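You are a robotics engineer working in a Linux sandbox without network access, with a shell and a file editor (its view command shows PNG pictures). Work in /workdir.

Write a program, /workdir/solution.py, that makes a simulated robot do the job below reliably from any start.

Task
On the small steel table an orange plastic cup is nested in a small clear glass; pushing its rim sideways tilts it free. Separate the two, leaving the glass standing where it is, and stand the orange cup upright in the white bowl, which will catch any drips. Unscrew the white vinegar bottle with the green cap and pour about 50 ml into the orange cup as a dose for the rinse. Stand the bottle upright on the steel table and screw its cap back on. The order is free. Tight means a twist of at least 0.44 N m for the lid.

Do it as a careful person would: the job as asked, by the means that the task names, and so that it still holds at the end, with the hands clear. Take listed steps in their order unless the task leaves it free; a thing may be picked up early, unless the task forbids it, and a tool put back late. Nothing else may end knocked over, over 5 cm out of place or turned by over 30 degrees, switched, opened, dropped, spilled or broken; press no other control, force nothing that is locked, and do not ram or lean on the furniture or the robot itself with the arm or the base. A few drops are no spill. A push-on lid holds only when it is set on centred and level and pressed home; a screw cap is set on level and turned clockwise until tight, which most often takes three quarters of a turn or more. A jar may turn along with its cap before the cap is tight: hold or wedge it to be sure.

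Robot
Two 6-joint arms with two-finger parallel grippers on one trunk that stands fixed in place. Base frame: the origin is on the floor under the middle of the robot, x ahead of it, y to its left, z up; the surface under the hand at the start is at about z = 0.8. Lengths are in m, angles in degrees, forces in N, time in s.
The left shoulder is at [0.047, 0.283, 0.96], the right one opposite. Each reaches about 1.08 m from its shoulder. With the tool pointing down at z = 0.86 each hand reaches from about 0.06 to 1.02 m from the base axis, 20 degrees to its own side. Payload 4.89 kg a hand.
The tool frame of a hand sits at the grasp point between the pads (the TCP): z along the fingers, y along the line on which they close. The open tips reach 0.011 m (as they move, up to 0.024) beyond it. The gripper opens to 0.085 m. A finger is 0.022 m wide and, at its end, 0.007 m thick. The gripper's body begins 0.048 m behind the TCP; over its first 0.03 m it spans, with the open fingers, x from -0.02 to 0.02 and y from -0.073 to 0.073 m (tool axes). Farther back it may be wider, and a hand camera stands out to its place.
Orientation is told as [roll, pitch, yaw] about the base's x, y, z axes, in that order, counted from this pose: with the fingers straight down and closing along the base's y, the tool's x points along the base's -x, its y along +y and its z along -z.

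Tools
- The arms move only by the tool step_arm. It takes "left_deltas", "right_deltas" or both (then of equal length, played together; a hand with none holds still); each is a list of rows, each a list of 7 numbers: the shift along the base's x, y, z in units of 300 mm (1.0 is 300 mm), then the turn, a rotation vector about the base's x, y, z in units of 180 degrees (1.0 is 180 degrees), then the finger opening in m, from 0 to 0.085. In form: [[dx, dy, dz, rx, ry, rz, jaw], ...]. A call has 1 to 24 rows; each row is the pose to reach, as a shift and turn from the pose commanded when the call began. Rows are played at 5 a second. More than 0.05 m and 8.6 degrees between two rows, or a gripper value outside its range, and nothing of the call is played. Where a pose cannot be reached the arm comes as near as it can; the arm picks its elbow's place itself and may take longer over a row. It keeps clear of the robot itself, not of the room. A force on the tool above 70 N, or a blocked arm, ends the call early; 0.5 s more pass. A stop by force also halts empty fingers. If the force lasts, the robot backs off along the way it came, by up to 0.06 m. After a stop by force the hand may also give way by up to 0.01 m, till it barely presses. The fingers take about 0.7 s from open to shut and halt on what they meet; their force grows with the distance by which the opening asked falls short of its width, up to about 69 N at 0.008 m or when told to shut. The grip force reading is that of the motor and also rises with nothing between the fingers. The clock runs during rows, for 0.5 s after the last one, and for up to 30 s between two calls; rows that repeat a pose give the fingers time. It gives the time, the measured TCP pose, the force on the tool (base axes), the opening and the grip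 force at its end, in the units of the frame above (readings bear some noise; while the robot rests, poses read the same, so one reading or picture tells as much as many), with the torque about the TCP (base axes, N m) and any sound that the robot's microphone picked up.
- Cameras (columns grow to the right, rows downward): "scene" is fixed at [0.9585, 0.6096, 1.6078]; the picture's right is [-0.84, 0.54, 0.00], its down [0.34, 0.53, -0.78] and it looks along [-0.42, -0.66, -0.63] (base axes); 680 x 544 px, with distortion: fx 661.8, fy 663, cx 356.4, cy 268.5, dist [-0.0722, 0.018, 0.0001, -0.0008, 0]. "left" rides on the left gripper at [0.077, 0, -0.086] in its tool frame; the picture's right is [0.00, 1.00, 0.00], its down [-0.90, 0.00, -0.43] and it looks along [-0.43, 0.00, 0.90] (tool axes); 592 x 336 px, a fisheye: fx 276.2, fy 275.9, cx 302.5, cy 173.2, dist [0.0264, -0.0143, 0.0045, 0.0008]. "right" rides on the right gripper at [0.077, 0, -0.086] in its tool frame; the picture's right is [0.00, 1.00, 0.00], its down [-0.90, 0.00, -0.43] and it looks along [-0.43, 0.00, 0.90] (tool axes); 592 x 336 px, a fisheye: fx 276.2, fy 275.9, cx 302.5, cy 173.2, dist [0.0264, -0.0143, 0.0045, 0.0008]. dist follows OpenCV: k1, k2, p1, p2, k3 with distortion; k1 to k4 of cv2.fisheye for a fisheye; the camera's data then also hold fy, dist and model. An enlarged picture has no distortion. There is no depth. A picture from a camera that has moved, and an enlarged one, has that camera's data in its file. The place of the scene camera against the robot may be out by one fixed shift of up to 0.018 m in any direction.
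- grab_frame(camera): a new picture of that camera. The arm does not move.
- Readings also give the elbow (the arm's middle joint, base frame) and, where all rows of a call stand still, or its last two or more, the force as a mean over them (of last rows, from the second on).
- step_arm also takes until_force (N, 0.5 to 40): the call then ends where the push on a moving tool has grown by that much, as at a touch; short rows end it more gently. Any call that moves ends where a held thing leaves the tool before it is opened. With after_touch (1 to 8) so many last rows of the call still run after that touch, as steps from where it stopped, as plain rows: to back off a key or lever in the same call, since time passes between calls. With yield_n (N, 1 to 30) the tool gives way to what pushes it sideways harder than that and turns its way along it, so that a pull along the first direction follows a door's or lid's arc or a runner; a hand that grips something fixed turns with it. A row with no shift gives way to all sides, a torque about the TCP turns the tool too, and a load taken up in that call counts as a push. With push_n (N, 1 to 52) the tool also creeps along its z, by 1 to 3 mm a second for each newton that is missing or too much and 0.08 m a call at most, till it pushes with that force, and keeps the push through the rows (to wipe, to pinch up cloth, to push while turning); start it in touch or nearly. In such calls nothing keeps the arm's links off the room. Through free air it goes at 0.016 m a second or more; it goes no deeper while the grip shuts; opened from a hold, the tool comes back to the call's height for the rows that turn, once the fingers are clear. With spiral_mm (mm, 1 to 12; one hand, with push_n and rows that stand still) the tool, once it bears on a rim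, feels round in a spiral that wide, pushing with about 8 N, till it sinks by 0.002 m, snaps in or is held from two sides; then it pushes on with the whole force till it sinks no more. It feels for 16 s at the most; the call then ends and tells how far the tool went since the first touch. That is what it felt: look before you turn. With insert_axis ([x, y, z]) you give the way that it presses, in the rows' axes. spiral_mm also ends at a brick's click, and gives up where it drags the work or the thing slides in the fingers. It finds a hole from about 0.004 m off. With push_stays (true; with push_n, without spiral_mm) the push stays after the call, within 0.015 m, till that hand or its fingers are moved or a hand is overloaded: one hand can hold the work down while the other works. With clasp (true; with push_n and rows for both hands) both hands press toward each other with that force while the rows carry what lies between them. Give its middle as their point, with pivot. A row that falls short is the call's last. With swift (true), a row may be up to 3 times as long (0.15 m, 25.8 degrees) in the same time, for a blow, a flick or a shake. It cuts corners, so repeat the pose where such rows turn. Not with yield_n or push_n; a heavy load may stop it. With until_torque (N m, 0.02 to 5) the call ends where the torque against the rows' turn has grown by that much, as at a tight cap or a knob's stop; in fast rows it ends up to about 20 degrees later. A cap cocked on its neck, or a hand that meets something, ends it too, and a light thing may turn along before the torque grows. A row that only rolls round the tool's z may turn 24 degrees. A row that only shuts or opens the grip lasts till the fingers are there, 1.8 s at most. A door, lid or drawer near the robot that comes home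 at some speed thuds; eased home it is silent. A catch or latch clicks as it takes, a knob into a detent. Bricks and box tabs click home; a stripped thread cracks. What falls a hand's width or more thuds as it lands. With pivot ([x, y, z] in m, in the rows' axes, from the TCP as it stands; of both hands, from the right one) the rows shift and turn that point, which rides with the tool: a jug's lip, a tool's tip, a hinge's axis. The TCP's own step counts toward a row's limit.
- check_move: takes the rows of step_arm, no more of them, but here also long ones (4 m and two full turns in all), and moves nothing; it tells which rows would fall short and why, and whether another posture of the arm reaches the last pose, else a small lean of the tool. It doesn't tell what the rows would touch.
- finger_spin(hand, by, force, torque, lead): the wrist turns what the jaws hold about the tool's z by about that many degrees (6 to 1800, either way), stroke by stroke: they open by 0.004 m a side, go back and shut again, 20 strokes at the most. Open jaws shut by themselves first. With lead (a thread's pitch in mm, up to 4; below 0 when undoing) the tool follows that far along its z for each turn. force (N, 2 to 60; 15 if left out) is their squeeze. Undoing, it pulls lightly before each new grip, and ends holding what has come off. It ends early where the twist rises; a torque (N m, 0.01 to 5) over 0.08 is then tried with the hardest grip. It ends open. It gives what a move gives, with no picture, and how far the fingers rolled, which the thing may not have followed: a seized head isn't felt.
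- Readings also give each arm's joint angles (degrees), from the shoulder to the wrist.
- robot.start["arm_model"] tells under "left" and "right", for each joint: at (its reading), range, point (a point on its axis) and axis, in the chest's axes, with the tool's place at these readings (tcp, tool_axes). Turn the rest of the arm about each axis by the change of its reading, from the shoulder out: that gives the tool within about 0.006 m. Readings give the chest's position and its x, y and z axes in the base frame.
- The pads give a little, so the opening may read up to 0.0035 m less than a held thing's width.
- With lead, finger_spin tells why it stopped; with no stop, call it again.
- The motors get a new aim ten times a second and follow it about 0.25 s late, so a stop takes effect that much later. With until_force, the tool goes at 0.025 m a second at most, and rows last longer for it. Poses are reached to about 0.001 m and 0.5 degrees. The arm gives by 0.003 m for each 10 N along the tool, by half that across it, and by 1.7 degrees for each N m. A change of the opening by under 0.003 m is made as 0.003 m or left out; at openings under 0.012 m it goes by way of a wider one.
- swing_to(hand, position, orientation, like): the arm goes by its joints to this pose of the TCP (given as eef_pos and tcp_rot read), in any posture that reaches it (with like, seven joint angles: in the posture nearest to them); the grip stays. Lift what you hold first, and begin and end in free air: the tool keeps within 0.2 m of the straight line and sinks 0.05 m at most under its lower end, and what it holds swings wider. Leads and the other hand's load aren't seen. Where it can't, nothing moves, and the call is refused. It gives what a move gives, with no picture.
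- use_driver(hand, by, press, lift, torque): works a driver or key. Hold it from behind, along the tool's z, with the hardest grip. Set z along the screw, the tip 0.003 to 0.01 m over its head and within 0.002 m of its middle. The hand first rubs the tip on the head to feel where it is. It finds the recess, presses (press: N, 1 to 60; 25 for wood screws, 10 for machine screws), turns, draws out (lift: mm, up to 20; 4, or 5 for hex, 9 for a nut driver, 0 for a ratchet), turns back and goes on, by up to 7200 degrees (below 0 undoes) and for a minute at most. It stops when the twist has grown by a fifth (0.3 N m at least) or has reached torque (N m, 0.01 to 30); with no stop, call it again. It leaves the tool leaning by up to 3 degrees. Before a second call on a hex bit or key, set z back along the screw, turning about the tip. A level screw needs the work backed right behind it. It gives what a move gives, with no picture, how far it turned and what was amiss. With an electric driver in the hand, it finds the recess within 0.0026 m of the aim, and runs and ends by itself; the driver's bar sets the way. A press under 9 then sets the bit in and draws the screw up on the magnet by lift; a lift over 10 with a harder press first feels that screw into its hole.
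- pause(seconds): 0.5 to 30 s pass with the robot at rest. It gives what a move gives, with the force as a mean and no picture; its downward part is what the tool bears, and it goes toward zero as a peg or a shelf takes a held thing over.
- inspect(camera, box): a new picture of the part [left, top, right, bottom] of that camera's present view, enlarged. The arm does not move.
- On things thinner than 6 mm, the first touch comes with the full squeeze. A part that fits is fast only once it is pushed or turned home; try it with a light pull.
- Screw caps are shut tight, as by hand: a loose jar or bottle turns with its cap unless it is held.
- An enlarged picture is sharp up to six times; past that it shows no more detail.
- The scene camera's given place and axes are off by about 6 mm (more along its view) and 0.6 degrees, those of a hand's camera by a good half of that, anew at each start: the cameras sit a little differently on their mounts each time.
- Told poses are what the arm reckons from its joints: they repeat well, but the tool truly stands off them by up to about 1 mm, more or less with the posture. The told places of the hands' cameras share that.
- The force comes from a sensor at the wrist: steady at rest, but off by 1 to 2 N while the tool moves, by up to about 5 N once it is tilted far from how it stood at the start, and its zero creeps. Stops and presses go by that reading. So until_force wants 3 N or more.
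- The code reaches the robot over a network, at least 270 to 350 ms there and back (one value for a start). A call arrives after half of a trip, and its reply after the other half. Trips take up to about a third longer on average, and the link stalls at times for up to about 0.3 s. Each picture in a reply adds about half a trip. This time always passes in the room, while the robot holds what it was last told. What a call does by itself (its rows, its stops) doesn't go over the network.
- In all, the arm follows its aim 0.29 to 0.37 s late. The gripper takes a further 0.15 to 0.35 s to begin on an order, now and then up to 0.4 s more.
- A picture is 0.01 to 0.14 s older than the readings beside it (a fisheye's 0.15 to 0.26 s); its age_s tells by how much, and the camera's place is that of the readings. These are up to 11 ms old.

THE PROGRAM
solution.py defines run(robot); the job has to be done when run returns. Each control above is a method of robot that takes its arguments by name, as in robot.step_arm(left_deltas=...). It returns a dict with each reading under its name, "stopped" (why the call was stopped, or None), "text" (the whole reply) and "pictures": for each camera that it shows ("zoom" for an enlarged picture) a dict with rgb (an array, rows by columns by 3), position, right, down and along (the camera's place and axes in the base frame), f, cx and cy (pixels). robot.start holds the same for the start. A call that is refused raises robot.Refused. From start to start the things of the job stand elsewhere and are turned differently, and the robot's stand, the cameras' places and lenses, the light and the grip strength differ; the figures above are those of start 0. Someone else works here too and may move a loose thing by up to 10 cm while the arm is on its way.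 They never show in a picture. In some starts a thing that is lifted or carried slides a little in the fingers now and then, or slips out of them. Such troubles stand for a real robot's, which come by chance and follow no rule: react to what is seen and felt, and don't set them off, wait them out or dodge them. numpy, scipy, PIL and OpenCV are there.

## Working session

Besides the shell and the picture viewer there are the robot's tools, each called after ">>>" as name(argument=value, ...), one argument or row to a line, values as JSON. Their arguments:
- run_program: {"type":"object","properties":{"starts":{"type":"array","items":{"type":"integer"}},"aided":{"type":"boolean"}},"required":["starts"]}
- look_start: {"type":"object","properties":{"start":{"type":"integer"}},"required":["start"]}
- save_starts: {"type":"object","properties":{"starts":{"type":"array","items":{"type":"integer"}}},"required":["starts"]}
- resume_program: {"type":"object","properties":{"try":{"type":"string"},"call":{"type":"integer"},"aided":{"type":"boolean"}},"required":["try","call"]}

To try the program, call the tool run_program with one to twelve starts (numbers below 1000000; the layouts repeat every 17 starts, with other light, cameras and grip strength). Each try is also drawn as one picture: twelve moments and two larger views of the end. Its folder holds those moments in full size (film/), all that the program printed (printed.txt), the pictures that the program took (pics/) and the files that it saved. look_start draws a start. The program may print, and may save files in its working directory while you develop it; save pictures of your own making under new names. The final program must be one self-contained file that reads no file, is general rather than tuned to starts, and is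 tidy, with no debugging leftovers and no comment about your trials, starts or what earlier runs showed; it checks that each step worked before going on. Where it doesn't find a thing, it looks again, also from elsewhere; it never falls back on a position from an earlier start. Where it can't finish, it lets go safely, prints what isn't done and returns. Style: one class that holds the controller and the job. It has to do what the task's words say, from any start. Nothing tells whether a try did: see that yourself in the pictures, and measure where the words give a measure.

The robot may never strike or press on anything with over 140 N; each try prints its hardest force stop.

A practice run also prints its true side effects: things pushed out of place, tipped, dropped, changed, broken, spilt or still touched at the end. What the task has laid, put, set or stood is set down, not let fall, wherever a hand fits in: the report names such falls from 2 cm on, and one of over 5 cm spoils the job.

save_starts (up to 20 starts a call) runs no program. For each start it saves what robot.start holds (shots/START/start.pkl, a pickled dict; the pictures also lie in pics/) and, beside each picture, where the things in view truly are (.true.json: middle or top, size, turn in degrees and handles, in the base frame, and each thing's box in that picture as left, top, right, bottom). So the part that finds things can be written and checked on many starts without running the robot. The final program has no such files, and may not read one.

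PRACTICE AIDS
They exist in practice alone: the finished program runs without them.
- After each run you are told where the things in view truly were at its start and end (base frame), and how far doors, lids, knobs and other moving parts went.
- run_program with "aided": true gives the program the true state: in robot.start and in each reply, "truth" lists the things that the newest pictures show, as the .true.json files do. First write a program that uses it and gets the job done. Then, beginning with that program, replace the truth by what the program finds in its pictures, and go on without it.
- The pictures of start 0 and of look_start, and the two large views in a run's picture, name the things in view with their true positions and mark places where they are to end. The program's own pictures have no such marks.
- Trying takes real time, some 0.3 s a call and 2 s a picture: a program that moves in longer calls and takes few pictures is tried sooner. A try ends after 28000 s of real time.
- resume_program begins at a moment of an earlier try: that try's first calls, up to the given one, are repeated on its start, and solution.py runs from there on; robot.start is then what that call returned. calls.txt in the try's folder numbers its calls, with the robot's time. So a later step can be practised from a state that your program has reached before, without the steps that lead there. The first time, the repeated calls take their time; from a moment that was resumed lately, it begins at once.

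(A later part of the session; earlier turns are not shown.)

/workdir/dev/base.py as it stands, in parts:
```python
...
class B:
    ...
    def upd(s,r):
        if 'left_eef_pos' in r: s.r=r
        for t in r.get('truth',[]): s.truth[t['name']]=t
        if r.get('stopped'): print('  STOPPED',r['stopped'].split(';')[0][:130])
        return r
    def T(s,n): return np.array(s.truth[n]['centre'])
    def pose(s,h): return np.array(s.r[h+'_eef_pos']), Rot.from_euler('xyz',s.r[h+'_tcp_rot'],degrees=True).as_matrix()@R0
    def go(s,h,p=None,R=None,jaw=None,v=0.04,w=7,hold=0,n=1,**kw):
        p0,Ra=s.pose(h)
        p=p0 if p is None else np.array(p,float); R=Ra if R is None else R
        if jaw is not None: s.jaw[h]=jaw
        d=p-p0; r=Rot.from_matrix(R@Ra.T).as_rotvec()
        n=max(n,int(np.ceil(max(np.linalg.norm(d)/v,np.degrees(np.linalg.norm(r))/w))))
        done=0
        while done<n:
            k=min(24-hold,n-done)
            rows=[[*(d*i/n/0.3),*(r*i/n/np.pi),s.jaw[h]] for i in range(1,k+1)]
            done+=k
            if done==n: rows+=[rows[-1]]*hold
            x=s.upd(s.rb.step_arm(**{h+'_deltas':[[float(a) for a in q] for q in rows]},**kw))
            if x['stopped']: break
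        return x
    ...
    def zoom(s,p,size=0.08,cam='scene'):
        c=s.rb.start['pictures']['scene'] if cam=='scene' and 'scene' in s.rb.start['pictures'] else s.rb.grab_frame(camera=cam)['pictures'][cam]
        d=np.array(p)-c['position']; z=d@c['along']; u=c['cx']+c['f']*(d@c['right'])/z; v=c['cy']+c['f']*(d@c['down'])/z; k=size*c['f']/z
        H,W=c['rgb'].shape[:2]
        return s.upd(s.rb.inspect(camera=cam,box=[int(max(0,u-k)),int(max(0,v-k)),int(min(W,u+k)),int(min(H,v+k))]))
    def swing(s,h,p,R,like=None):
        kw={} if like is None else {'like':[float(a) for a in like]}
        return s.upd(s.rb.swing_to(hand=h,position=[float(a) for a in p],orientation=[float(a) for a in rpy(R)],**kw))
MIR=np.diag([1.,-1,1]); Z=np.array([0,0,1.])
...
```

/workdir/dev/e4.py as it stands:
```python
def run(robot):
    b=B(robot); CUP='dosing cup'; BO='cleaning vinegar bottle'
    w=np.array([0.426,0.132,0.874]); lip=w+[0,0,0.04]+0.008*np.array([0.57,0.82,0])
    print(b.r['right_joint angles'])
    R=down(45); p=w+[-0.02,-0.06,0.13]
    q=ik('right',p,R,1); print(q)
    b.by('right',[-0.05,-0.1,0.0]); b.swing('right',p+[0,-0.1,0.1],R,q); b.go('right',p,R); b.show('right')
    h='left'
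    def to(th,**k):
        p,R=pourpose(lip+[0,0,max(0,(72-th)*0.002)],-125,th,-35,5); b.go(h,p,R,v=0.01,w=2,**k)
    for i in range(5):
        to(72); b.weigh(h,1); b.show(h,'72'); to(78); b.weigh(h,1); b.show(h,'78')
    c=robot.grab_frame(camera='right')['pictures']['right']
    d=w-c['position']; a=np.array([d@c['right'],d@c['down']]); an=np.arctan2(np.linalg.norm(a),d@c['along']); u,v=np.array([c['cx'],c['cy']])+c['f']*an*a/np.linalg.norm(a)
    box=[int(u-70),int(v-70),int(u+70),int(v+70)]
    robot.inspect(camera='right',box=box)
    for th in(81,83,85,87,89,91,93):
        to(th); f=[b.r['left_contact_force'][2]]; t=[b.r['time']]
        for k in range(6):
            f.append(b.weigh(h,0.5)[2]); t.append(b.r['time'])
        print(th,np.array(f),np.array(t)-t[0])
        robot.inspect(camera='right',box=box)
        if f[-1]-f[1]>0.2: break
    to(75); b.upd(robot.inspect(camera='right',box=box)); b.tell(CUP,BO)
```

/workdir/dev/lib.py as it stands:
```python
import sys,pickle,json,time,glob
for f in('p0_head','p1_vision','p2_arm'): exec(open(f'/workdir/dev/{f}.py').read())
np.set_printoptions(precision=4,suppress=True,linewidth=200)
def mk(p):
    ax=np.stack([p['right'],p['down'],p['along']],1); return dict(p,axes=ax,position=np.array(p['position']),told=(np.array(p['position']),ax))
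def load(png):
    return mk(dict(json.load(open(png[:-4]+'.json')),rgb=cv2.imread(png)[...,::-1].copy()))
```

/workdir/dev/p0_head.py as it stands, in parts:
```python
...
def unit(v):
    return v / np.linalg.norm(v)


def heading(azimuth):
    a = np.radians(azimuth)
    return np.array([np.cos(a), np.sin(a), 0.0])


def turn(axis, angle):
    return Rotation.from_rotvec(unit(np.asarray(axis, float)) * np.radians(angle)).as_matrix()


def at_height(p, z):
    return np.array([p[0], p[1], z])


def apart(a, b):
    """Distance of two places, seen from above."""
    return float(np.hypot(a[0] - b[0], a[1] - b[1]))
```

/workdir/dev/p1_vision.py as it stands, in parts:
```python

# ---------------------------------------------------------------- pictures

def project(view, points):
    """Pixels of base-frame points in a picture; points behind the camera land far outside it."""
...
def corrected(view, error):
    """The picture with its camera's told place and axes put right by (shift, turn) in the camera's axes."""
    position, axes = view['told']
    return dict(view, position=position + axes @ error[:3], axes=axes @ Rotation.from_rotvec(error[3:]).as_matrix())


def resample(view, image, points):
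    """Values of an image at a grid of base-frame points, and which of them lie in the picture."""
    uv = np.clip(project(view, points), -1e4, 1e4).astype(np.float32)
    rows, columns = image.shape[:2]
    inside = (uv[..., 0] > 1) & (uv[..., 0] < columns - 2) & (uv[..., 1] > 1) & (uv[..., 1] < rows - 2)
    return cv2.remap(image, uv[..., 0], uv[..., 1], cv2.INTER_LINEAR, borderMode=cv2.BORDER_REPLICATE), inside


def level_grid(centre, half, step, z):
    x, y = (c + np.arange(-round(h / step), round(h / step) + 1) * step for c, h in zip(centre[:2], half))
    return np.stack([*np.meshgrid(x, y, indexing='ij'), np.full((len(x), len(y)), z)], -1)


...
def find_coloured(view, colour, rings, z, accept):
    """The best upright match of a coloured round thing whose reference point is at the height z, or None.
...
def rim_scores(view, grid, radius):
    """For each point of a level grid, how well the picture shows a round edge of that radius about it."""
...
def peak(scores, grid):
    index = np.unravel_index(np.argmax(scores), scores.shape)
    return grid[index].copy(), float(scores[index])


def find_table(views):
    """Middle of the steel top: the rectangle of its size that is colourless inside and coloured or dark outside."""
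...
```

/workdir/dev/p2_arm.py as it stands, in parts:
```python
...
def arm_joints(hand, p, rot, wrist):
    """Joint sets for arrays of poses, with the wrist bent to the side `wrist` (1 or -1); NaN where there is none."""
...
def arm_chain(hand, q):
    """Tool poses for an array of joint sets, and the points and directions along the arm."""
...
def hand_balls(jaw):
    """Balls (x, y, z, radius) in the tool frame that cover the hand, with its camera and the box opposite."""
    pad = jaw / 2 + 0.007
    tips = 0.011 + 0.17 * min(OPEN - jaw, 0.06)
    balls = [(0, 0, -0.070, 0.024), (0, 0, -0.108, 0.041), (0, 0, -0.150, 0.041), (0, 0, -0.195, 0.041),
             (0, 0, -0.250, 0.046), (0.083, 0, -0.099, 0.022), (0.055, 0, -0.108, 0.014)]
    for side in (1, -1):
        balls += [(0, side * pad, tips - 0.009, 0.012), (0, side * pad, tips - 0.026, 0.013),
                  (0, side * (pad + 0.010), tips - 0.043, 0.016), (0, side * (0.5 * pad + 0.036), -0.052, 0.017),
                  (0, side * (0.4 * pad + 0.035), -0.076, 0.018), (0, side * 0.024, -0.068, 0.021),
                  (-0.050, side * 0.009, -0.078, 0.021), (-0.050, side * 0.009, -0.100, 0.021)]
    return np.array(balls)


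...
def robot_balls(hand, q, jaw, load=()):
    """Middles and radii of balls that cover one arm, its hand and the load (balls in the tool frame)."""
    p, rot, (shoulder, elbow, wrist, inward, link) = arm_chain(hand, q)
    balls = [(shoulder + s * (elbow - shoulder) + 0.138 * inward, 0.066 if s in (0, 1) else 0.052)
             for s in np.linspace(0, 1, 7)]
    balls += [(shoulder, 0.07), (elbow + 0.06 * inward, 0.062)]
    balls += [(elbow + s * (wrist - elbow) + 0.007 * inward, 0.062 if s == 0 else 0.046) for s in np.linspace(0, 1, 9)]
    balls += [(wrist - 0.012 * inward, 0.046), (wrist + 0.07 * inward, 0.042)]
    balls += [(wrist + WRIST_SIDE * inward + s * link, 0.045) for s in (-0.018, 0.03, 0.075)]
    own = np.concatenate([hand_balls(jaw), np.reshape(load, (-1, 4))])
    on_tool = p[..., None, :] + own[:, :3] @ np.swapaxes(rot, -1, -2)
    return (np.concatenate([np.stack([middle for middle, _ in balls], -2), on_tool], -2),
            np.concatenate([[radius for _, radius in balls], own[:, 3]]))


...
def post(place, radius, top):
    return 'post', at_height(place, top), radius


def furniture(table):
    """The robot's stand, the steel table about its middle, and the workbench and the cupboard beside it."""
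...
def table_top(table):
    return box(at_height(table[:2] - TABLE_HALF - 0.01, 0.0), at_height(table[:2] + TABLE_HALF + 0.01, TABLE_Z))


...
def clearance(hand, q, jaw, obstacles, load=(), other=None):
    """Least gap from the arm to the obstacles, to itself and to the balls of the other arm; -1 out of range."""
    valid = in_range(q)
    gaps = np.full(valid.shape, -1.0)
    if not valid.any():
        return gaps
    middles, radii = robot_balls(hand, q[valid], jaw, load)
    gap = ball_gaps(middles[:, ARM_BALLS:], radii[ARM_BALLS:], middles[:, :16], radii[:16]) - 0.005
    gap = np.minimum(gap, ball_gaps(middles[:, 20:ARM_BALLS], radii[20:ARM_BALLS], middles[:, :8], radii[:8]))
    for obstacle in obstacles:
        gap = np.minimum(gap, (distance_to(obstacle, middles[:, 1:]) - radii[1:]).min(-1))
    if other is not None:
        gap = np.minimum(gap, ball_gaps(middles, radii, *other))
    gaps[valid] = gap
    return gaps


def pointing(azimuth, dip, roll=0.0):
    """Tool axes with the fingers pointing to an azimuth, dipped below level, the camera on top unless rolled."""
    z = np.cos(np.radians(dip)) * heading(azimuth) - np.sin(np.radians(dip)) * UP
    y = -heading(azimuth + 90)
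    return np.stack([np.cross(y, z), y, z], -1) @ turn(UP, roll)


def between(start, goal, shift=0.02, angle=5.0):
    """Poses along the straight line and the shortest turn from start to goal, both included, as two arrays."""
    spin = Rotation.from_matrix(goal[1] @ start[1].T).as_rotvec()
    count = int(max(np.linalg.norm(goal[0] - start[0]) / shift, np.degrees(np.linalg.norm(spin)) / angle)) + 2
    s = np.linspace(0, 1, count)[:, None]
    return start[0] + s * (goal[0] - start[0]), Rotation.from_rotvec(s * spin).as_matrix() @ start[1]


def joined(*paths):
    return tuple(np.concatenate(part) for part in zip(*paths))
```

View /workdir/m.png

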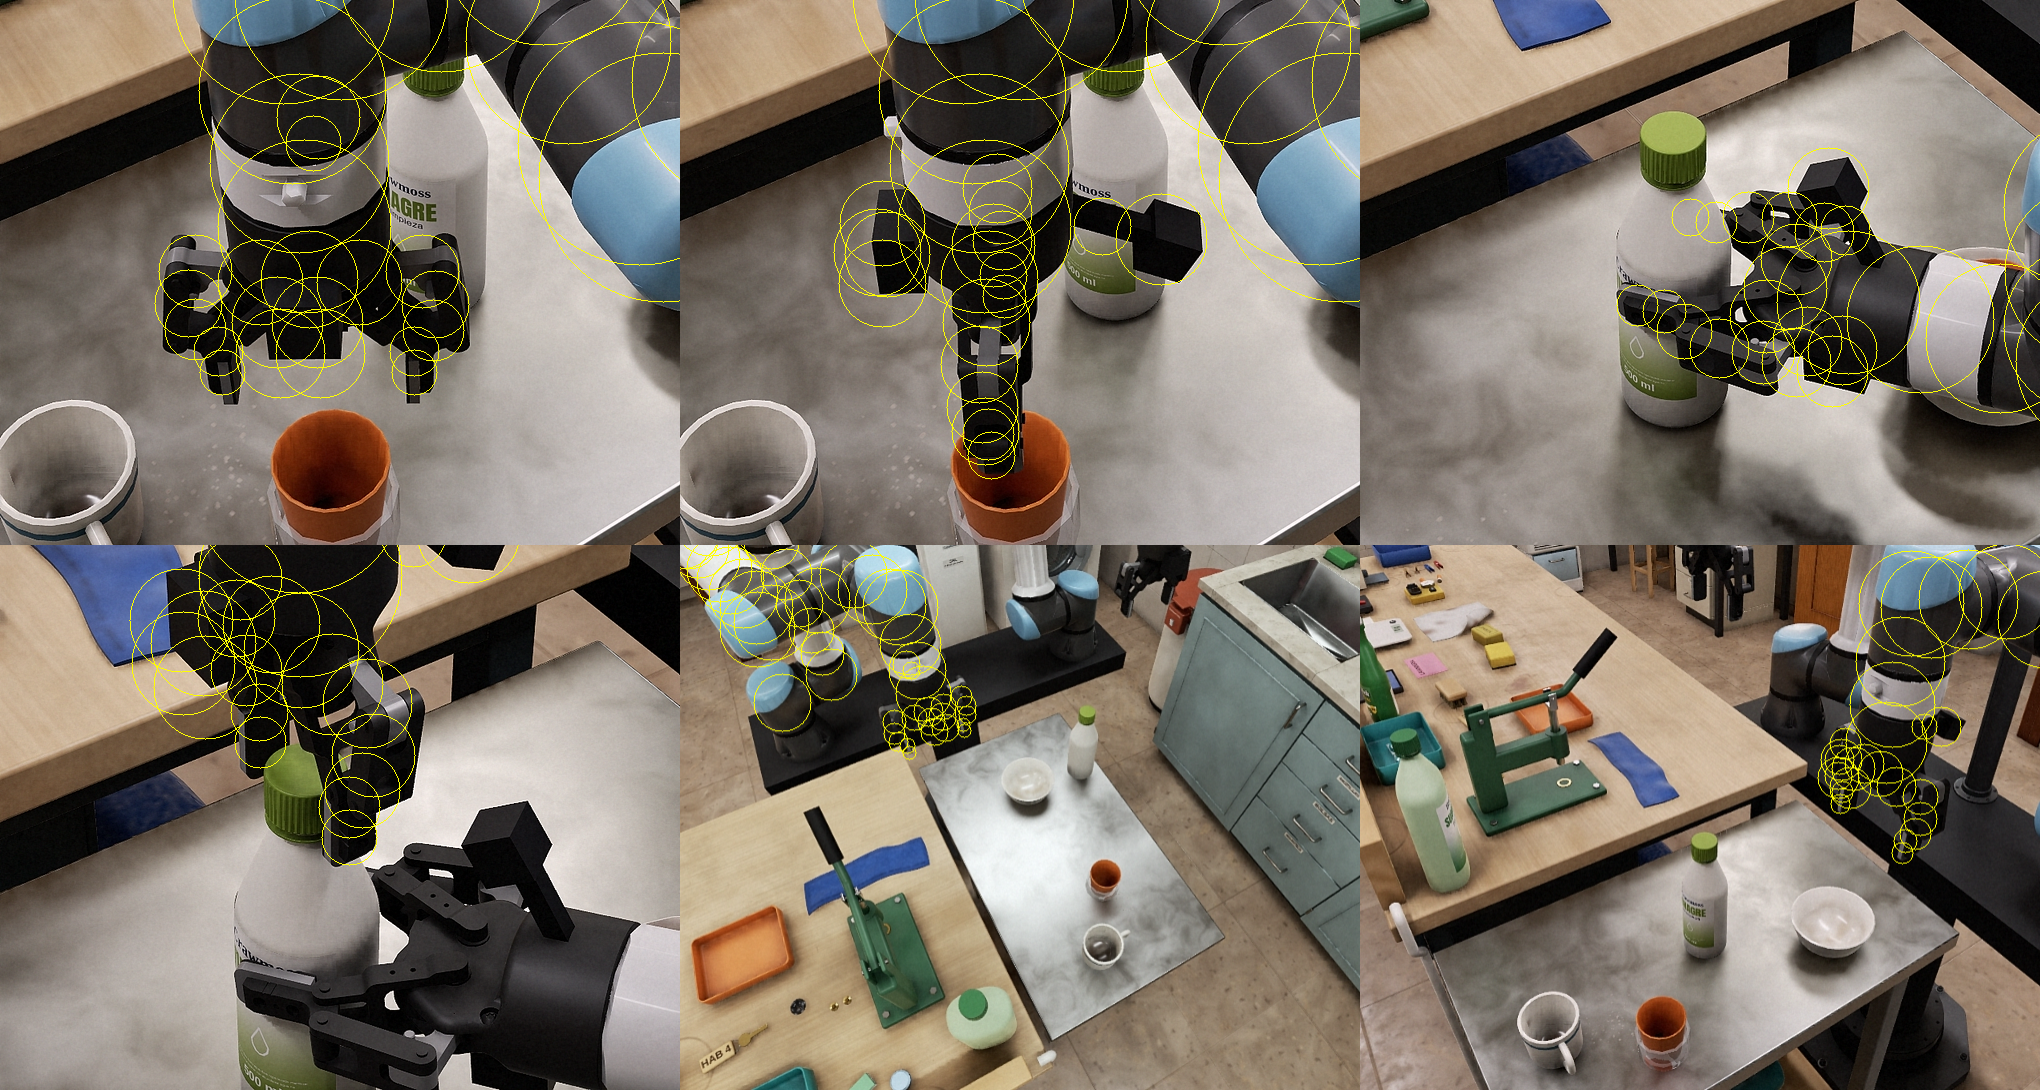

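```bash
cd /workdir; python3 - <<'E'
s=open('dev/p2_arm.py').read()
s=s.replace("(wrist - 0.012 * inward, 0.046)","(wrist - 0.022 * inward, 0.050)").replace("s * link, 0.045) for s in (-0.018, 0.03, 0.075)","s * link, 0.047) for s in (-0.026, 0.025, 0.075)").replace("(0, 0, -0.250, 0.046)","(0, 0, -0.260, 0.049)")
s+='''
def overhead(dips, azimuths=range(0, 360, 15)):
    """Tool axes for work from above, with the closing line level, and how far each leans from the vertical."""
    chosen = [(azimuth, dip, roll) for dip in dips for azimuth in azimuths for roll in ((0,) if dip == 90 else (0, 180))]
    return np.array([pointing(*c) for c in chosen]), np.array([90.0 - c[1] for c in chosen])


def righted(rot, axis):
    """The tool axes rot, turned the least so that a held thing's axis (tool frame) stands vertical."""
    lean = np.cross(rot @ axis, UP)
    size = np.maximum(np.linalg.norm(lean, axis=-1, keepdims=True), 1e-9)
    return Rotation.from_rotvec(lean / size * np.arctan2(size, (rot @ axis)[..., 2:])).as_matrix() @ rot


def stack_balls(origin, axis, stack):
    return np.array([(*(origin + height * axis), radius) for height, radius in stack])


# ---------------------------------------------------------------- pouring

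BOTTLE_BALLS = ((0.026, 0.036), (0.062, 0.034), (0.095, 0.034), (0.126, 0.034), (0.162, 0.023), (0.194, 0.018))
CUP_BALLS = ((-0.020, 0.034), (-0.048, 0.028))
CAP_BALLS = ((0.0, 0.021),)
CUP_FLOOR = (0.067, 0.0213)    # depth under the rim and radius, inside
CUP_MOUTH = 0.0293


def lip_height(tilt):
    """The lowest height of the lip over the cup at which bottle and fingers clear the cup, bowl and table."""
    along = np.append(np.linspace(0, MOUTH_HEIGHT, 53), [0.08, 0.12])
    bulge = np.interp(along, [0, 0.02, 0.028, 0.075], [MOUTH_RADIUS, 0.017, 0.017, 0.033]) - MOUTH_RADIUS
    bulge[-2:] = 0.055
    sin, cos = np.sin(np.radians(tilt)), np.cos(np.radians(tilt))
    under = np.interp(along * sin - bulge * cos, [0.04, 0.052, 0.072, 0.085],
                      [STOOD_RIM_Z, BOWL_RIM[0], BOWL_RIM[0], TABLE_Z + 0.008])
    return float((under + along * cos + bulge * sin).max()) + 0.016


def pour_poses(cup, towards, upright, mouth, tilts):
    """Tool poses that tip the bottle to an azimuth by each of the tilts, with its lip over the cup's middle.

    upright holds the tool axes with the bottle vertical, and mouth is the middle of its mouth in the tool frame.
    """
    ahead = heading(towards)
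    tips = Rotation.from_rotvec(np.radians(tilts)[:, None] * np.cross(UP, ahead)).as_matrix()
    lips = np.array([at_height(cup, lip_height(tilt)) for tilt in tilts]) - 0.002 * ahead
    rot = tips @ upright[..., None, :, :]
    return lips - MOUTH_RADIUS * tips @ ahead - rot @ mouth, rot


def wall_radius(level):
    return CUP_FLOOR[1] + (CUP_MOUTH - CUP_FLOOR[1]) * level / CUP_FLOOR[0]


def millilitres(level):
    low, high = CUP_FLOOR[1], wall_radius(level)
    return np.pi * level * (low * low + low * high + high * high) / 3 * 1e6


def wall_greyness(view, rim):
    """How grey the far inner wall of the cup looks, by level (rows) and angle; and the levels."""
    levels = np.arange(-0.006, 0.056, 0.00025)
    away = rim - view['position']
    angles = np.arctan2(away[1], away[0]) + np.radians(np.linspace(-60, 60, 41))
    radii = wall_radius(levels)[:, None]
    wall = rim + np.stack([radii * np.cos(angles), radii * np.sin(angles),
                           (levels - CUP_FLOOR[0])[:, None] + 0 * angles], -1)
    rgb, _ = resample(view, cv2.GaussianBlur(view['rgb'], (0, 0), 1.5).astype(np.float32), wall)
    return rgb[..., 2] / (rgb[..., 0] + 10), levels


def liquid_in_cup(view, empty, rim):
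    """Millilitres in the cup: the vinegar greys the orange wall up to its level. empty shows the dry cup."""
    now, levels = wall_greyness(view, rim)
    change = np.median(now - wall_greyness(empty, rim)[0], axis=1)
    span = 12
    steps = np.convolve(change, np.repeat([-1.0, 0.0, 1.0], [span, 1, span]) / span, 'valid')
    best = int(np.argmax(steps))
    if steps[best] < 0.05:
        return 0.0
    return max(float(millilitres(levels[best + span])), 1.0)

'''
open('dev/p2_arm.py','w').write(s)
E
cat > dev/p3_ctl.py <<'E'

# ---------------------------------------------------------------- the controller and the job

class VinegarDose:
    """Moves the arms along checked paths, keeps track of the things on the table and does the job."""

    DOSE = 50.0
    PARK = {'left': np.array([0.42, 0.42, 1.20]), 'right': np.array([0.34, -0.30, 1.26])}

    def __init__(self, robot):
        self.robot = robot
        self.now = robot.start
        self.aim = {hand: self.pose(hand) for hand in HANDS}
        self.jaw = dict.fromkeys(HANDS, OPEN)
        self.load = dict.fromkeys(HANDS, ())
        self.error = {camera: np.zeros(6) for camera in ('scene', *HANDS)}
        self.first = {camera: self.as_view(camera, picture) for camera, picture in robot.start['pictures'].items()}
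        self.mount = {}
        for hand in HANDS:
            p, rot = self.pose(hand)
            position, axes = self.first[hand]['told']
            self.mount[hand] = (position - p) @ rot, rot.T @ axes
        self.table = None
        self.place = {}
        self.random = np.random.default_rng(0)
        self.to_do = ['stand the cup in the bowl', 'pour the dose', 'stand the bottle up and screw its cap tight']

    # ------------------------------------------------------------ readings and motion

    def call(self, control, **arguments):
        reply = getattr(self.robot, control)(**arguments)
        if 'left_eef_pos' in reply:
            self.now = reply
        return reply

    def pose(self, hand):
        angles = Rotation.from_euler('xyz', self.now[hand + '_tcp_rot'], degrees=True)
        return np.array(self.now[hand + '_eef_pos'], float), angles.as_matrix() @ TOOL_DOWN

    def joints(self, hand):
        return np.delete(np.array(self.now[hand + '_joint angles'], float), 2)

    def wrist(self, hand):
        return 1 if self.joints(hand)[4] > 0 else -1

    def width(self, hand):
        return self.now[hand + '_width']

    def rows(self, hand, p, rot):
        shifts = (p - self.aim[hand][0]) / 0.3
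        turns = Rotation.from_matrix(rot @ self.aim[hand][1].T).as_rotvec() / np.pi
        return [[*map(float, shift), *map(float, spin), float(self.jaw[hand])] for shift, spin in zip(shifts, turns)]

    def play(self, hand, p, rot, **stops):
        """Play one pose a row. Tells why the arm stopped early, which is an error unless a stop was asked for."""
        for first in range(0, len(p), 20):
            part = p[first:first + 20], rot[first:first + 20]
            stopped = self.call('step_arm', **{hand + '_deltas': self.rows(hand, *part)}, **stops)['stopped']
            self.aim[hand] = self.pose(hand) if stopped or 'push_n' in stops else (part[0][-1], part[1][-1])
            if stopped and stops:
                return stopped
            if stopped:
                raise RuntimeError(f'the {hand} arm was stopped: {stopped}')
            if np.linalg.norm(self.pose(hand)[0] - self.aim[hand][0]) > 0.015:
                self.call('pause', seconds=0.5)
                if np.linalg.norm(self.pose(hand)[0] - self.aim[hand][0]) > 0.015:
                    self.aim[hand] = self.pose(hand)
                    raise RuntimeError(f'the {hand} arm fell short of its path')
        return None

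    def follow(self, hand, path, speed=0.2, spin=36.0, rest=1, **stops):
        """Follow a path, speeding up and slowing down smoothly; speed is in m/s and spin in degrees/s."""
        p, rot = path
        turns = Rotation.from_matrix(rot[1:] @ np.swapaxes(rot[:-1], 1, 2)).as_rotvec()
        lengths = 5 * np.maximum(np.linalg.norm(np.diff(p, axis=0), axis=1) / speed,
                                 np.degrees(np.linalg.norm(turns, axis=1)) / spin) + 1e-6
        count = int(np.ceil(lengths.sum() + (1.3 if lengths.sum() > 1 else 0)))
        pace = np.minimum(1, np.minimum(np.arange(count) + 1, count - np.arange(count)) / 2.2)
        where = np.interp(np.cumsum(pace) / pace.sum() * lengths.sum(), np.append(0, np.cumsum(lengths)), range(len(p)))
        where = np.append(where, [where[-1]] * rest)
        index = np.minimum(where.astype(int), len(p) - 2)
        part = (where - index)[:, None]
        return self.play(hand, p[index] + part * (p[index + 1] - p[index]),
                         Rotation.from_rotvec(part * turns[index]).as_matrix() @ rot[index], **stops)

    def line(self, hand, p, rot=None, **how):
        return self.follow(hand, between(self.aim[hand], (p, self.aim[hand][1] if rot is None else rot)), **how)

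    def feel(self, hand, p, force=6.0, speed=0.02):
        """Go straight to p unless the hand meets something on the way; tells whether it did."""
        return self.line(hand, p, speed=speed, rest=0, until_force=force) is not None

    def set_jaw(self, hand, opening):
        self.jaw[hand] = opening
        self.play(hand, *(np.array([part] * 2) for part in self.aim[hand]))

    def holds(self, hand, low, high):
        return low < self.width(hand) < high and self.width(hand) > self.jaw[hand] + 0.0015

    # ------------------------------------------------------------ planning

    def obstacles(self, ignore=()):
        shapes = dict(bottle=(0.035, TABLE_Z + 0.14), neck=(0.022, TABLE_Z + 0.213), cup=(0.034, NESTED_RIM_Z),
                      glass=(0.038, TABLE_Z + 0.052), bowl=(0.066, BOWL_RIM[0]), mug=(0.042, MUG_RIM[0]),
                      handle=(0.072, TABLE_Z + 0.066), cap=(0.022, TABLE_Z + 0.036))
        part_of = dict(neck='bottle', handle='mug')
        things = [post(self.place[part_of.get(name, name)], *shape) for name, shape in shapes.items()
                  if part_of.get(name, name) in self.place and not {name, part_of.get(name)} & set(ignore)]
        return furniture(self.table) + things + ([] if 'table' in ignore else [table_top(self.table)])

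    def balls(self, hand, q=None):
        opening = self.width(hand) if len(self.load[hand]) else self.jaw[hand]
        return robot_balls(hand, self.joints(hand) if q is None else q, opening, self.load[hand])

    def gaps(self, hand, q, ignore=(), jaw=None, load=None, other=None):
        """Clearance of joint sets from all that is not to be ignored; by default as the hands are now."""
        if other is None and 'other arm' not in ignore:
            other = self.balls(HANDS[hand == 'left'])
        if jaw is None:
            jaw = self.width(hand) if len(self.load[hand]) else self.jaw[hand]
        return clearance(hand, q, jaw, self.obstacles(ignore), self.load[hand] if load is None else load, other)

    def path_gap(self, hand, path, wrist, **scene):
        """Least clearance along paths (the last but one axis of their positions); -1 if a joint would jump."""
        q = arm_joints(hand, *path, wrist)
        smooth = (np.abs(np.diff(q, axis=-2)) < 45).all((-1, -2))
        return np.where(smooth, self.gaps(hand, np.where(smooth[..., None, None], q, np.nan), **scene).min(-1), -1)

    def route(self, hand, start, goal, wrist, level=False, margin=0.025, **scene):
        """A clear path between two poses, or None. With level, the tool only turns about the vertical."""
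        ends = self.gaps(hand, arm_joints(hand, *joined(*((p[None], rot[None]) for p, rot in (start, goal))), wrist), **scene)
        if ends[1] < 0:
            return None
        need = min(margin, *(ends - 0.003))

        def leg(a, b):
            if level:
                return between(a, b)
            qa, qb = arm_joints(hand, *a, wrist), arm_joints(hand, *b, wrist)
            if not np.isfinite(qa + qb).all():
                return between(a, b)
            count = int(max(np.abs(qb - qa)[:3].max() / 1.5, np.abs(qb - qa).max() / 4)) + 2
            return arm_chain(hand, np.linspace(qa, qb, count))[:2]

        def raised(end, z):
            return at_height(end[0], max(end[0][2], z)), end[1]

        low, high = sorted((start[0][2], goal[0][2]))
        heights = [low, high, high + 0.03, high + 0.07, high + 0.12, high + 0.18]
        detours = [None] + [self.random.normal(0, size, 3) for size in np.linspace(0.05, 0.16, 14)]
        options = sorted(itertools.product(heights, range(len(detours))), key=lambda o: 2 * o[0] + 0.025 * o[1])
        for z, k in options:
            a, b = raised(start, z), raised(goal, z)
            across = leg(a, b)
            if k:
                middle = len(across[0]) // 2
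                shift = detours[k] * (1, 1, 0 if level else 1)
                via = across[0][middle] + at_height(shift, abs(shift[2])), across[1][middle]
                across = joined(leg(a, via), leg(via, b))
            path = joined(between(start, a), across, between(b, goal))
            if self.path_gap(hand, path, wrist, **scene) >= need:
                return path
        return None

    def travel(self, hand, goal, wrist=None, level=False, ignore=(), **how):
        """Go to a pose by a clear path, by way of the parking place if need be."""
        if wrist is not None and wrist != self.wrist(hand):
            self.flip_wrist(hand, wrist)
        path = self.route(hand, self.aim[hand], goal, self.wrist(hand), level, ignore=ignore)
        if path is None and not level:
            rest = self.resting_pose(hand, self.wrist(hand))
            legs = [self.route(hand, *ends, self.wrist(hand), ignore=ignore) for ends in ((self.aim[hand], rest), (rest, goal))]
            path = None if any(leg is None for leg in legs) else joined(*legs)
        if path is None:
            raise RuntimeError(f'there is no clear way for the {hand} arm')
        self.follow(hand, path, **how)

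    def resting_pose(self, hand, wrist):
        if wrist > 0:
            return self.PARK[hand], TOOL_DOWN
        return self.PARK[hand] + (0.14, -0.08, 0.0), pointing(-45, 20)

    def park(self, hand, wrist=1):
        goal = self.resting_pose(hand, wrist)
        if wrist != self.wrist(hand):
            self.flip_wrist(hand, wrist)
        elif np.linalg.norm(self.aim[hand][0] - goal[0]) > 0.03:
            self.travel(hand, goal)

    def flip_wrist(self, hand, wrist):
        """Bend the wrist to its other side, high up beside the table."""
        self.park(HANDS[hand == 'left'])
        self.travel(hand, self.resting_pose(hand, -wrist))
        p, rot = self.resting_pose(hand, wrist)
        self.call('swing_to', hand=hand, position=p.tolist(),
                  orientation=Rotation.from_matrix(rot @ TOOL_DOWN).as_euler('xyz', degrees=True).tolist(),
                  like=np.insert(arm_joints(hand, p, rot, wrist), 2, 0.0).tolist())
        self.call('pause', seconds=0.5)
        self.aim[hand] = self.pose(hand)
        if self.wrist(hand) != wrist:
            raise RuntimeError(f'the {hand} wrist did not take the posture asked for')

    def effort(self, hand, q):
        """A rough cost, in degrees, of going to joint sets from where the arm is."""
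        return np.nan_to_num(np.abs(q - self.joints(hand)) @ (1, 1, 1, 0.5, 0.5, 0.3), nan=1e6)

    # ------------------------------------------------------------ cameras

    def as_view(self, camera, picture):
        axes = np.stack([picture['right'], picture['down'], picture['along']], 1)
        return corrected(dict(picture, camera=camera, told=(np.array(picture['position'], float), axes)), self.error[camera])

    def camera_at(self, camera, pose=None):
        """The model of a camera, a hand's with the hand at a pose."""
        if camera == 'scene':
            return corrected(self.first[camera], self.error[camera])
        (p, rot), (offset, axes) = pose or self.pose(camera), self.mount[camera]
        return corrected(dict(self.first[camera], told=(p + rot @ offset, rot @ axes)), self.error[camera])

    def picture(self, camera, middle=None, radius=None):
        """A new picture; with middle and radius, the enlarged part that shows that ball, if it is in view."""
        if middle is not None:
            model = self.camera_at(camera)
            rows, columns = model['rgb'].shape[:2]
            u, v = project(model, middle)
            half = radius * model['f'] / np.linalg.norm(middle - model['position'])
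            frame = np.clip([u - half, v - half, u + half, v + half], 0, [columns, rows] * 2).astype(int)
            if (frame[2:] - frame[:2] > max(half, 16)).all():
                return self.as_view(camera, self.call('inspect', camera=camera, box=frame.tolist())['pictures']['zoom'])
        return self.as_view(camera, self.call('grab_frame', camera=camera)['pictures'][camera])

    def look_at(self, hand, target, spot=(0.0, 0.0, 0.10), dips=(90, 75, 60, 45), avoid=None):
        """Bring the hand to where the target lies at the spot of its tool frame, in view of its camera."""
        rot, lean = overhead(dips)
        p = target - rot @ np.array(spot)
        q = arm_joints(hand, p, rot, 1)
        cost = self.effort(hand, q) + 4 * lean + np.where(self.gaps(hand, q) > 0.025, 0, 1e6)
        if avoid is not None:
            cost += 300 * np.maximum(rot[..., 0] @ avoid, 0)
        if cost.min() >= 1e6:
            raise RuntimeError(f'the {hand} hand has no place to look from')
        self.travel(hand, (p[cost.argmin()], rot[cost.argmin()]), wrist=1, rest=2)

    def fit_camera(self, camera, sightings, known=None):
        """Find how a camera sits, from sightings (picture, point as placed by that picture alone).

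        All sightings are of the cap on the standing bottle, unless known lists their true points.
        Returns the worst miss across the lines of sight.
        """
        spread = np.repeat([0.012, 0.01] if camera == 'scene' else [0.003, 0.006], 3)
        local = [(point - view['position']) @ view['axes'] for view, point in sightings]

        def misses(x):
            points = known or [at_height(sightings[0][1][:2] + x[6:], CAP_Z)] * len(sightings)
            for (view, _), seen, point in zip(sightings, local, points):
                model = corrected(view, x[:6])
                miss = (point - model['position']) @ model['axes'] - seen
                depth = miss @ unit(seen)
                yield miss - depth * unit(seen), depth, np.linalg.norm(seen)

        def misfit(x):
            return np.concatenate([x[:6] / spread, x[6:]] + [np.append(across / (0.002 * distance), depth / (0.04 * distance))
                                                             for across, depth, distance in misses(x)])

        x = least_squares(misfit, np.zeros(8), x_scale=0.003).x
        self.error[camera] = x[:6]
        return max(np.linalg.norm(across) for across, _, _ in misses(x))

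    def calibrate(self, hand):
        """Learn how a hand's camera sits on its mount, by looking at the bottle's cap from all round."""
        for _ in range(3):
            self.locate(hand, 'bottle')
            rot, lean = overhead((90, 75, 60))
            stations = [((0, 0, 0.05), -80), ((0.05, 0.04, 0.13), -40), ((0, 0, 0.05), 0), ((0, 0, 0.05), 80)]
            rots = np.stack([rot @ turn(UP, roll) for _, roll in stations], 1)
            spots = np.array([spot for spot, _ in stations])
            p = self.place['bottle'] - (rots @ spots[..., None])[..., 0]
            q = arm_joints(hand, p, rots, 1)
            usable = (self.gaps(hand, q).min(1) > 0.012) & (np.ptp(q[..., 5], axis=1) < 200)
            best = np.argmin(self.effort(hand, q[:, 0]) + 8 * lean + np.where(usable, 0, 1e7))
            if not usable[best]:
                return
            sightings = []
            for pose in zip(p[best], rots[best]):
                self.travel(hand, pose, spin=40, rest=2)
                seen = self.sight(self.picture(hand, self.place['bottle'], 0.036), 'bottle', 0.02)
                if seen is None:
                    break
                sightings.append((seen['view'], seen['free']))
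            if len(sightings) == len(stations) and self.fit_camera(hand, sightings) < 0.001:
                self.place['bottle'] = self.sight(corrected(seen['view'], self.error[hand]), 'bottle', 0.03)['place']
                return
            self.error[hand] = np.zeros(6)
        raise RuntimeError(f"the {hand} camera's pictures of the cap do not agree")

    # ------------------------------------------------------------ finding things

    def on_table(self, p):
        return (np.abs(p[..., :2] - self.table[:2]) < TABLE_HALF + 0.005).all(-1)

    def sight(self, view, name, within=None):
        """Where a picture shows a thing, anywhere on the table or within so much of its known place; or None."""
        def accept(p):
            return self.on_table(p) and (within is None or apart(p, self.place[name]) < within)

        if name == 'bottle':
            return find_coloured(view, 'green', CAP_ON_BOTTLE, CAP_Z, accept)
        if name == 'cup':
            return find_coloured(view, 'orange', CUP, STOOD_RIM_Z if 'glass' in self.place else NESTED_RIM_Z, accept)
        z, radius = BOWL_RIM if name == 'bowl' else MUG_RIM
        if within is None:
            grid = level_grid(self.table, TABLE_HALF + 0.05, 0.002, z)
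        else:
            grid = level_grid(self.place[name], [within + radius + 0.01] * 2, 0.001, z)
        scores = rim_scores(view, grid, radius) * self.on_table(grid)
        if name == 'mug':
            for other, room in (('cup', 0.06), ('glass', 0.06), ('bowl', 0.09), ('bottle', 0.09)):
                if other in self.place:
                    scores *= np.linalg.norm((grid - self.place[other])[..., :2], axis=-1) > room
        place, score = peak(scores, grid)
        rival = (scores * (np.linalg.norm(grid - place, axis=-1) > 0.025)).max()
        if score < (0.45 if name == 'bowl' else 0.6) or score < rival + 0.15:
            return None
        return dict(place=place, free=place, score=score, view=view)

    def note(self, views, names):
        """Take each thing's place from the picture that shows it best; tells which were seen."""
        seen = []
        for name in names:
            found = [f for f in (self.sight(view, name) for view in views) if f is not None]
            if found:
                self.place[name] = max(found, key=lambda f: f['score'] - 0.5 * (f['view']['camera'] == 'scene')
                                       - 0.5 * np.linalg.norm(f['place'] - f['view']['position']))['place']
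                seen.append(name)
        return seen

    def survey(self, hand, names, spots=(-0.17, 0.17)):
        """Look down on the near and the far half of the table with a hand's camera."""
        views = []
        for x in spots:
            self.look_at(hand, self.table + (x, 0, 0), spot=(0.0, 0.0, 0.36))
            views.append(self.picture(hand))
        return views, self.note(views, names)

    def locate(self, hand, name):
        """Find a thing from close by, following it if it has been moved."""
        for attempt in range(5):
            side = heading(120 * attempt) if attempt else None
            self.look_at(hand, self.place[name], spot=(0.02, 0.0, 0.17 if name == 'bowl' else 0.11), avoid=side)
            seen = self.sight(self.picture(hand), name)
            if seen is not None:
                moved = apart(seen['place'], self.place[name])
                self.place[name] = seen['place']
                if moved < 0.03:
                    return
            elif not self.note([self.picture('scene')], [name]):
                self.survey(hand, [name])
        raise RuntimeError(f'the {name} is not to be found')

    def glance(self, names):
        """Check with the scene camera that the things are where they were; tells whether one has been moved."""
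        view = self.picture('scene')
        moved = False
        for name in names:
            seen = self.sight(view, name)
            if seen is not None and seen['score'] > 0.6 and apart(seen['place'], self.place.get(name, UP)) > 0.02:
                self.place[name] = seen['place']
                moved = True
        return moved

    def get_bearings(self):
        """Find the table and the things on it, and calibrate the three cameras."""
        names = ('bottle', 'cup', 'bowl', 'mug')
        self.table = find_table(self.first.values())
        self.note(self.first.values(), names)
        self.park('right')
        views, seen = self.survey('left', names)
        self.table = find_table(views + [self.first[hand] for hand in HANDS])
        if len(seen) < len(names):
            self.survey('left', [name for name in names if name not in seen], spots=(0.28, 0.0, -0.26))
        missing = [name for name in names[:3] if name not in self.place]
        if missing:
            raise RuntimeError('not found: ' + ', '.join(missing))
        pairs = [(self.sight(self.first['scene'], name, 0.06), self.place[name]) for name in names if name in self.place]
        pairs = [(seen, place) for seen, place in pairs if seen is not None]
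        if pairs:
            self.fit_camera('scene', [(seen['view'], seen['free']) for seen, _ in pairs], [place for _, place in pairs])
        self.calibrate('left')
        self.park('left')
        self.calibrate('right')

E
cat > dev/tp.py <<'E'
exec(open('dev/lib.py').read())
for t in(0,10,20,30,40,50,55,60,65,70,75,80,85,90,95,100): print(t,round(lip_height(t),4),end='; ')
print([ (h,round(millilitres(h),1)) for h in(0.01,0.02,0.025,0.03,0.067)])
# check of the level reader on run 006
fs=sorted(glob.glob('runs/006_start0/pics/*zoom.png'))[-7:]
e=load(fs[0]); f=find_coloured(e,'orange',CUP,STOOD_RIM_Z,lambda p:True); print(f['place'],f['free'],f['score'])
for p in fs: print(p,liquid_in_cup(load(p),e,f['free']))
E
python3 dev/tp.py
```

```text
0 1.098; 10 1.0981; 20 1.071; 30 1.0309; 40 1.0173; 50 0.9883; 55 0.9829; 60 0.9745; 65 0.9575; 70 0.948; 75 0.9428; 80 0.9371; 85 0.9207; 90 0.8971; 95 0.8928; 100 0.89; [(0.01, 15.1), (0.02, 31.8), (0.025, 40.9), (0.03, 50.4), (0.067, 135.9)]Traceback (most recent call last):
  File "/workdir/dev/tp.py", line 6, in <module>
    e=load(fs[0]); f=find_coloured(e,'orange',CUP,STOOD_RIM_Z,lambda p:True); print(f['place'],f['free'],f['score'])
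                                                                                    ~^^^^^^^^^
TypeError: 'NoneType' object is not subscriptable
```

```bash
cd /workdir; ls; ls dev runs; wc -l dev/*.py
```

```text
dev
m.png
m0.png
m1.png
m2.png
mont.py
pics
runs
shots
solution.py
start0
summ.py
dev:
base.py
e1.py
e2.py
e3.py
e4.py
e5.py
lib.py
p0_head.py
p1_vision.py
p2_arm.py
p3_ctl.py
prof.py
room.py
t.py
tp.py
tv.py

runs:
002_start0
003_start0
004_start0
005_start0
006_start0
007_start0
008_start0
   75 dev/base.py
   20 dev/e1.py
   25 dev/e2.py
   22 dev/e3.py
   24 dev/e4.py
   18 dev/e5.py
    7 dev/lib.py
   57 dev/p0_head.py
  180 dev/p1_vision.py
  254 dev/p2_arm.py
  391 dev/p3_ctl.py
   12 dev/prof.py
   21 dev/room.py
   17 dev/t.py
    7 dev/tp.py
   25 dev/tv.py
 1155 total
```

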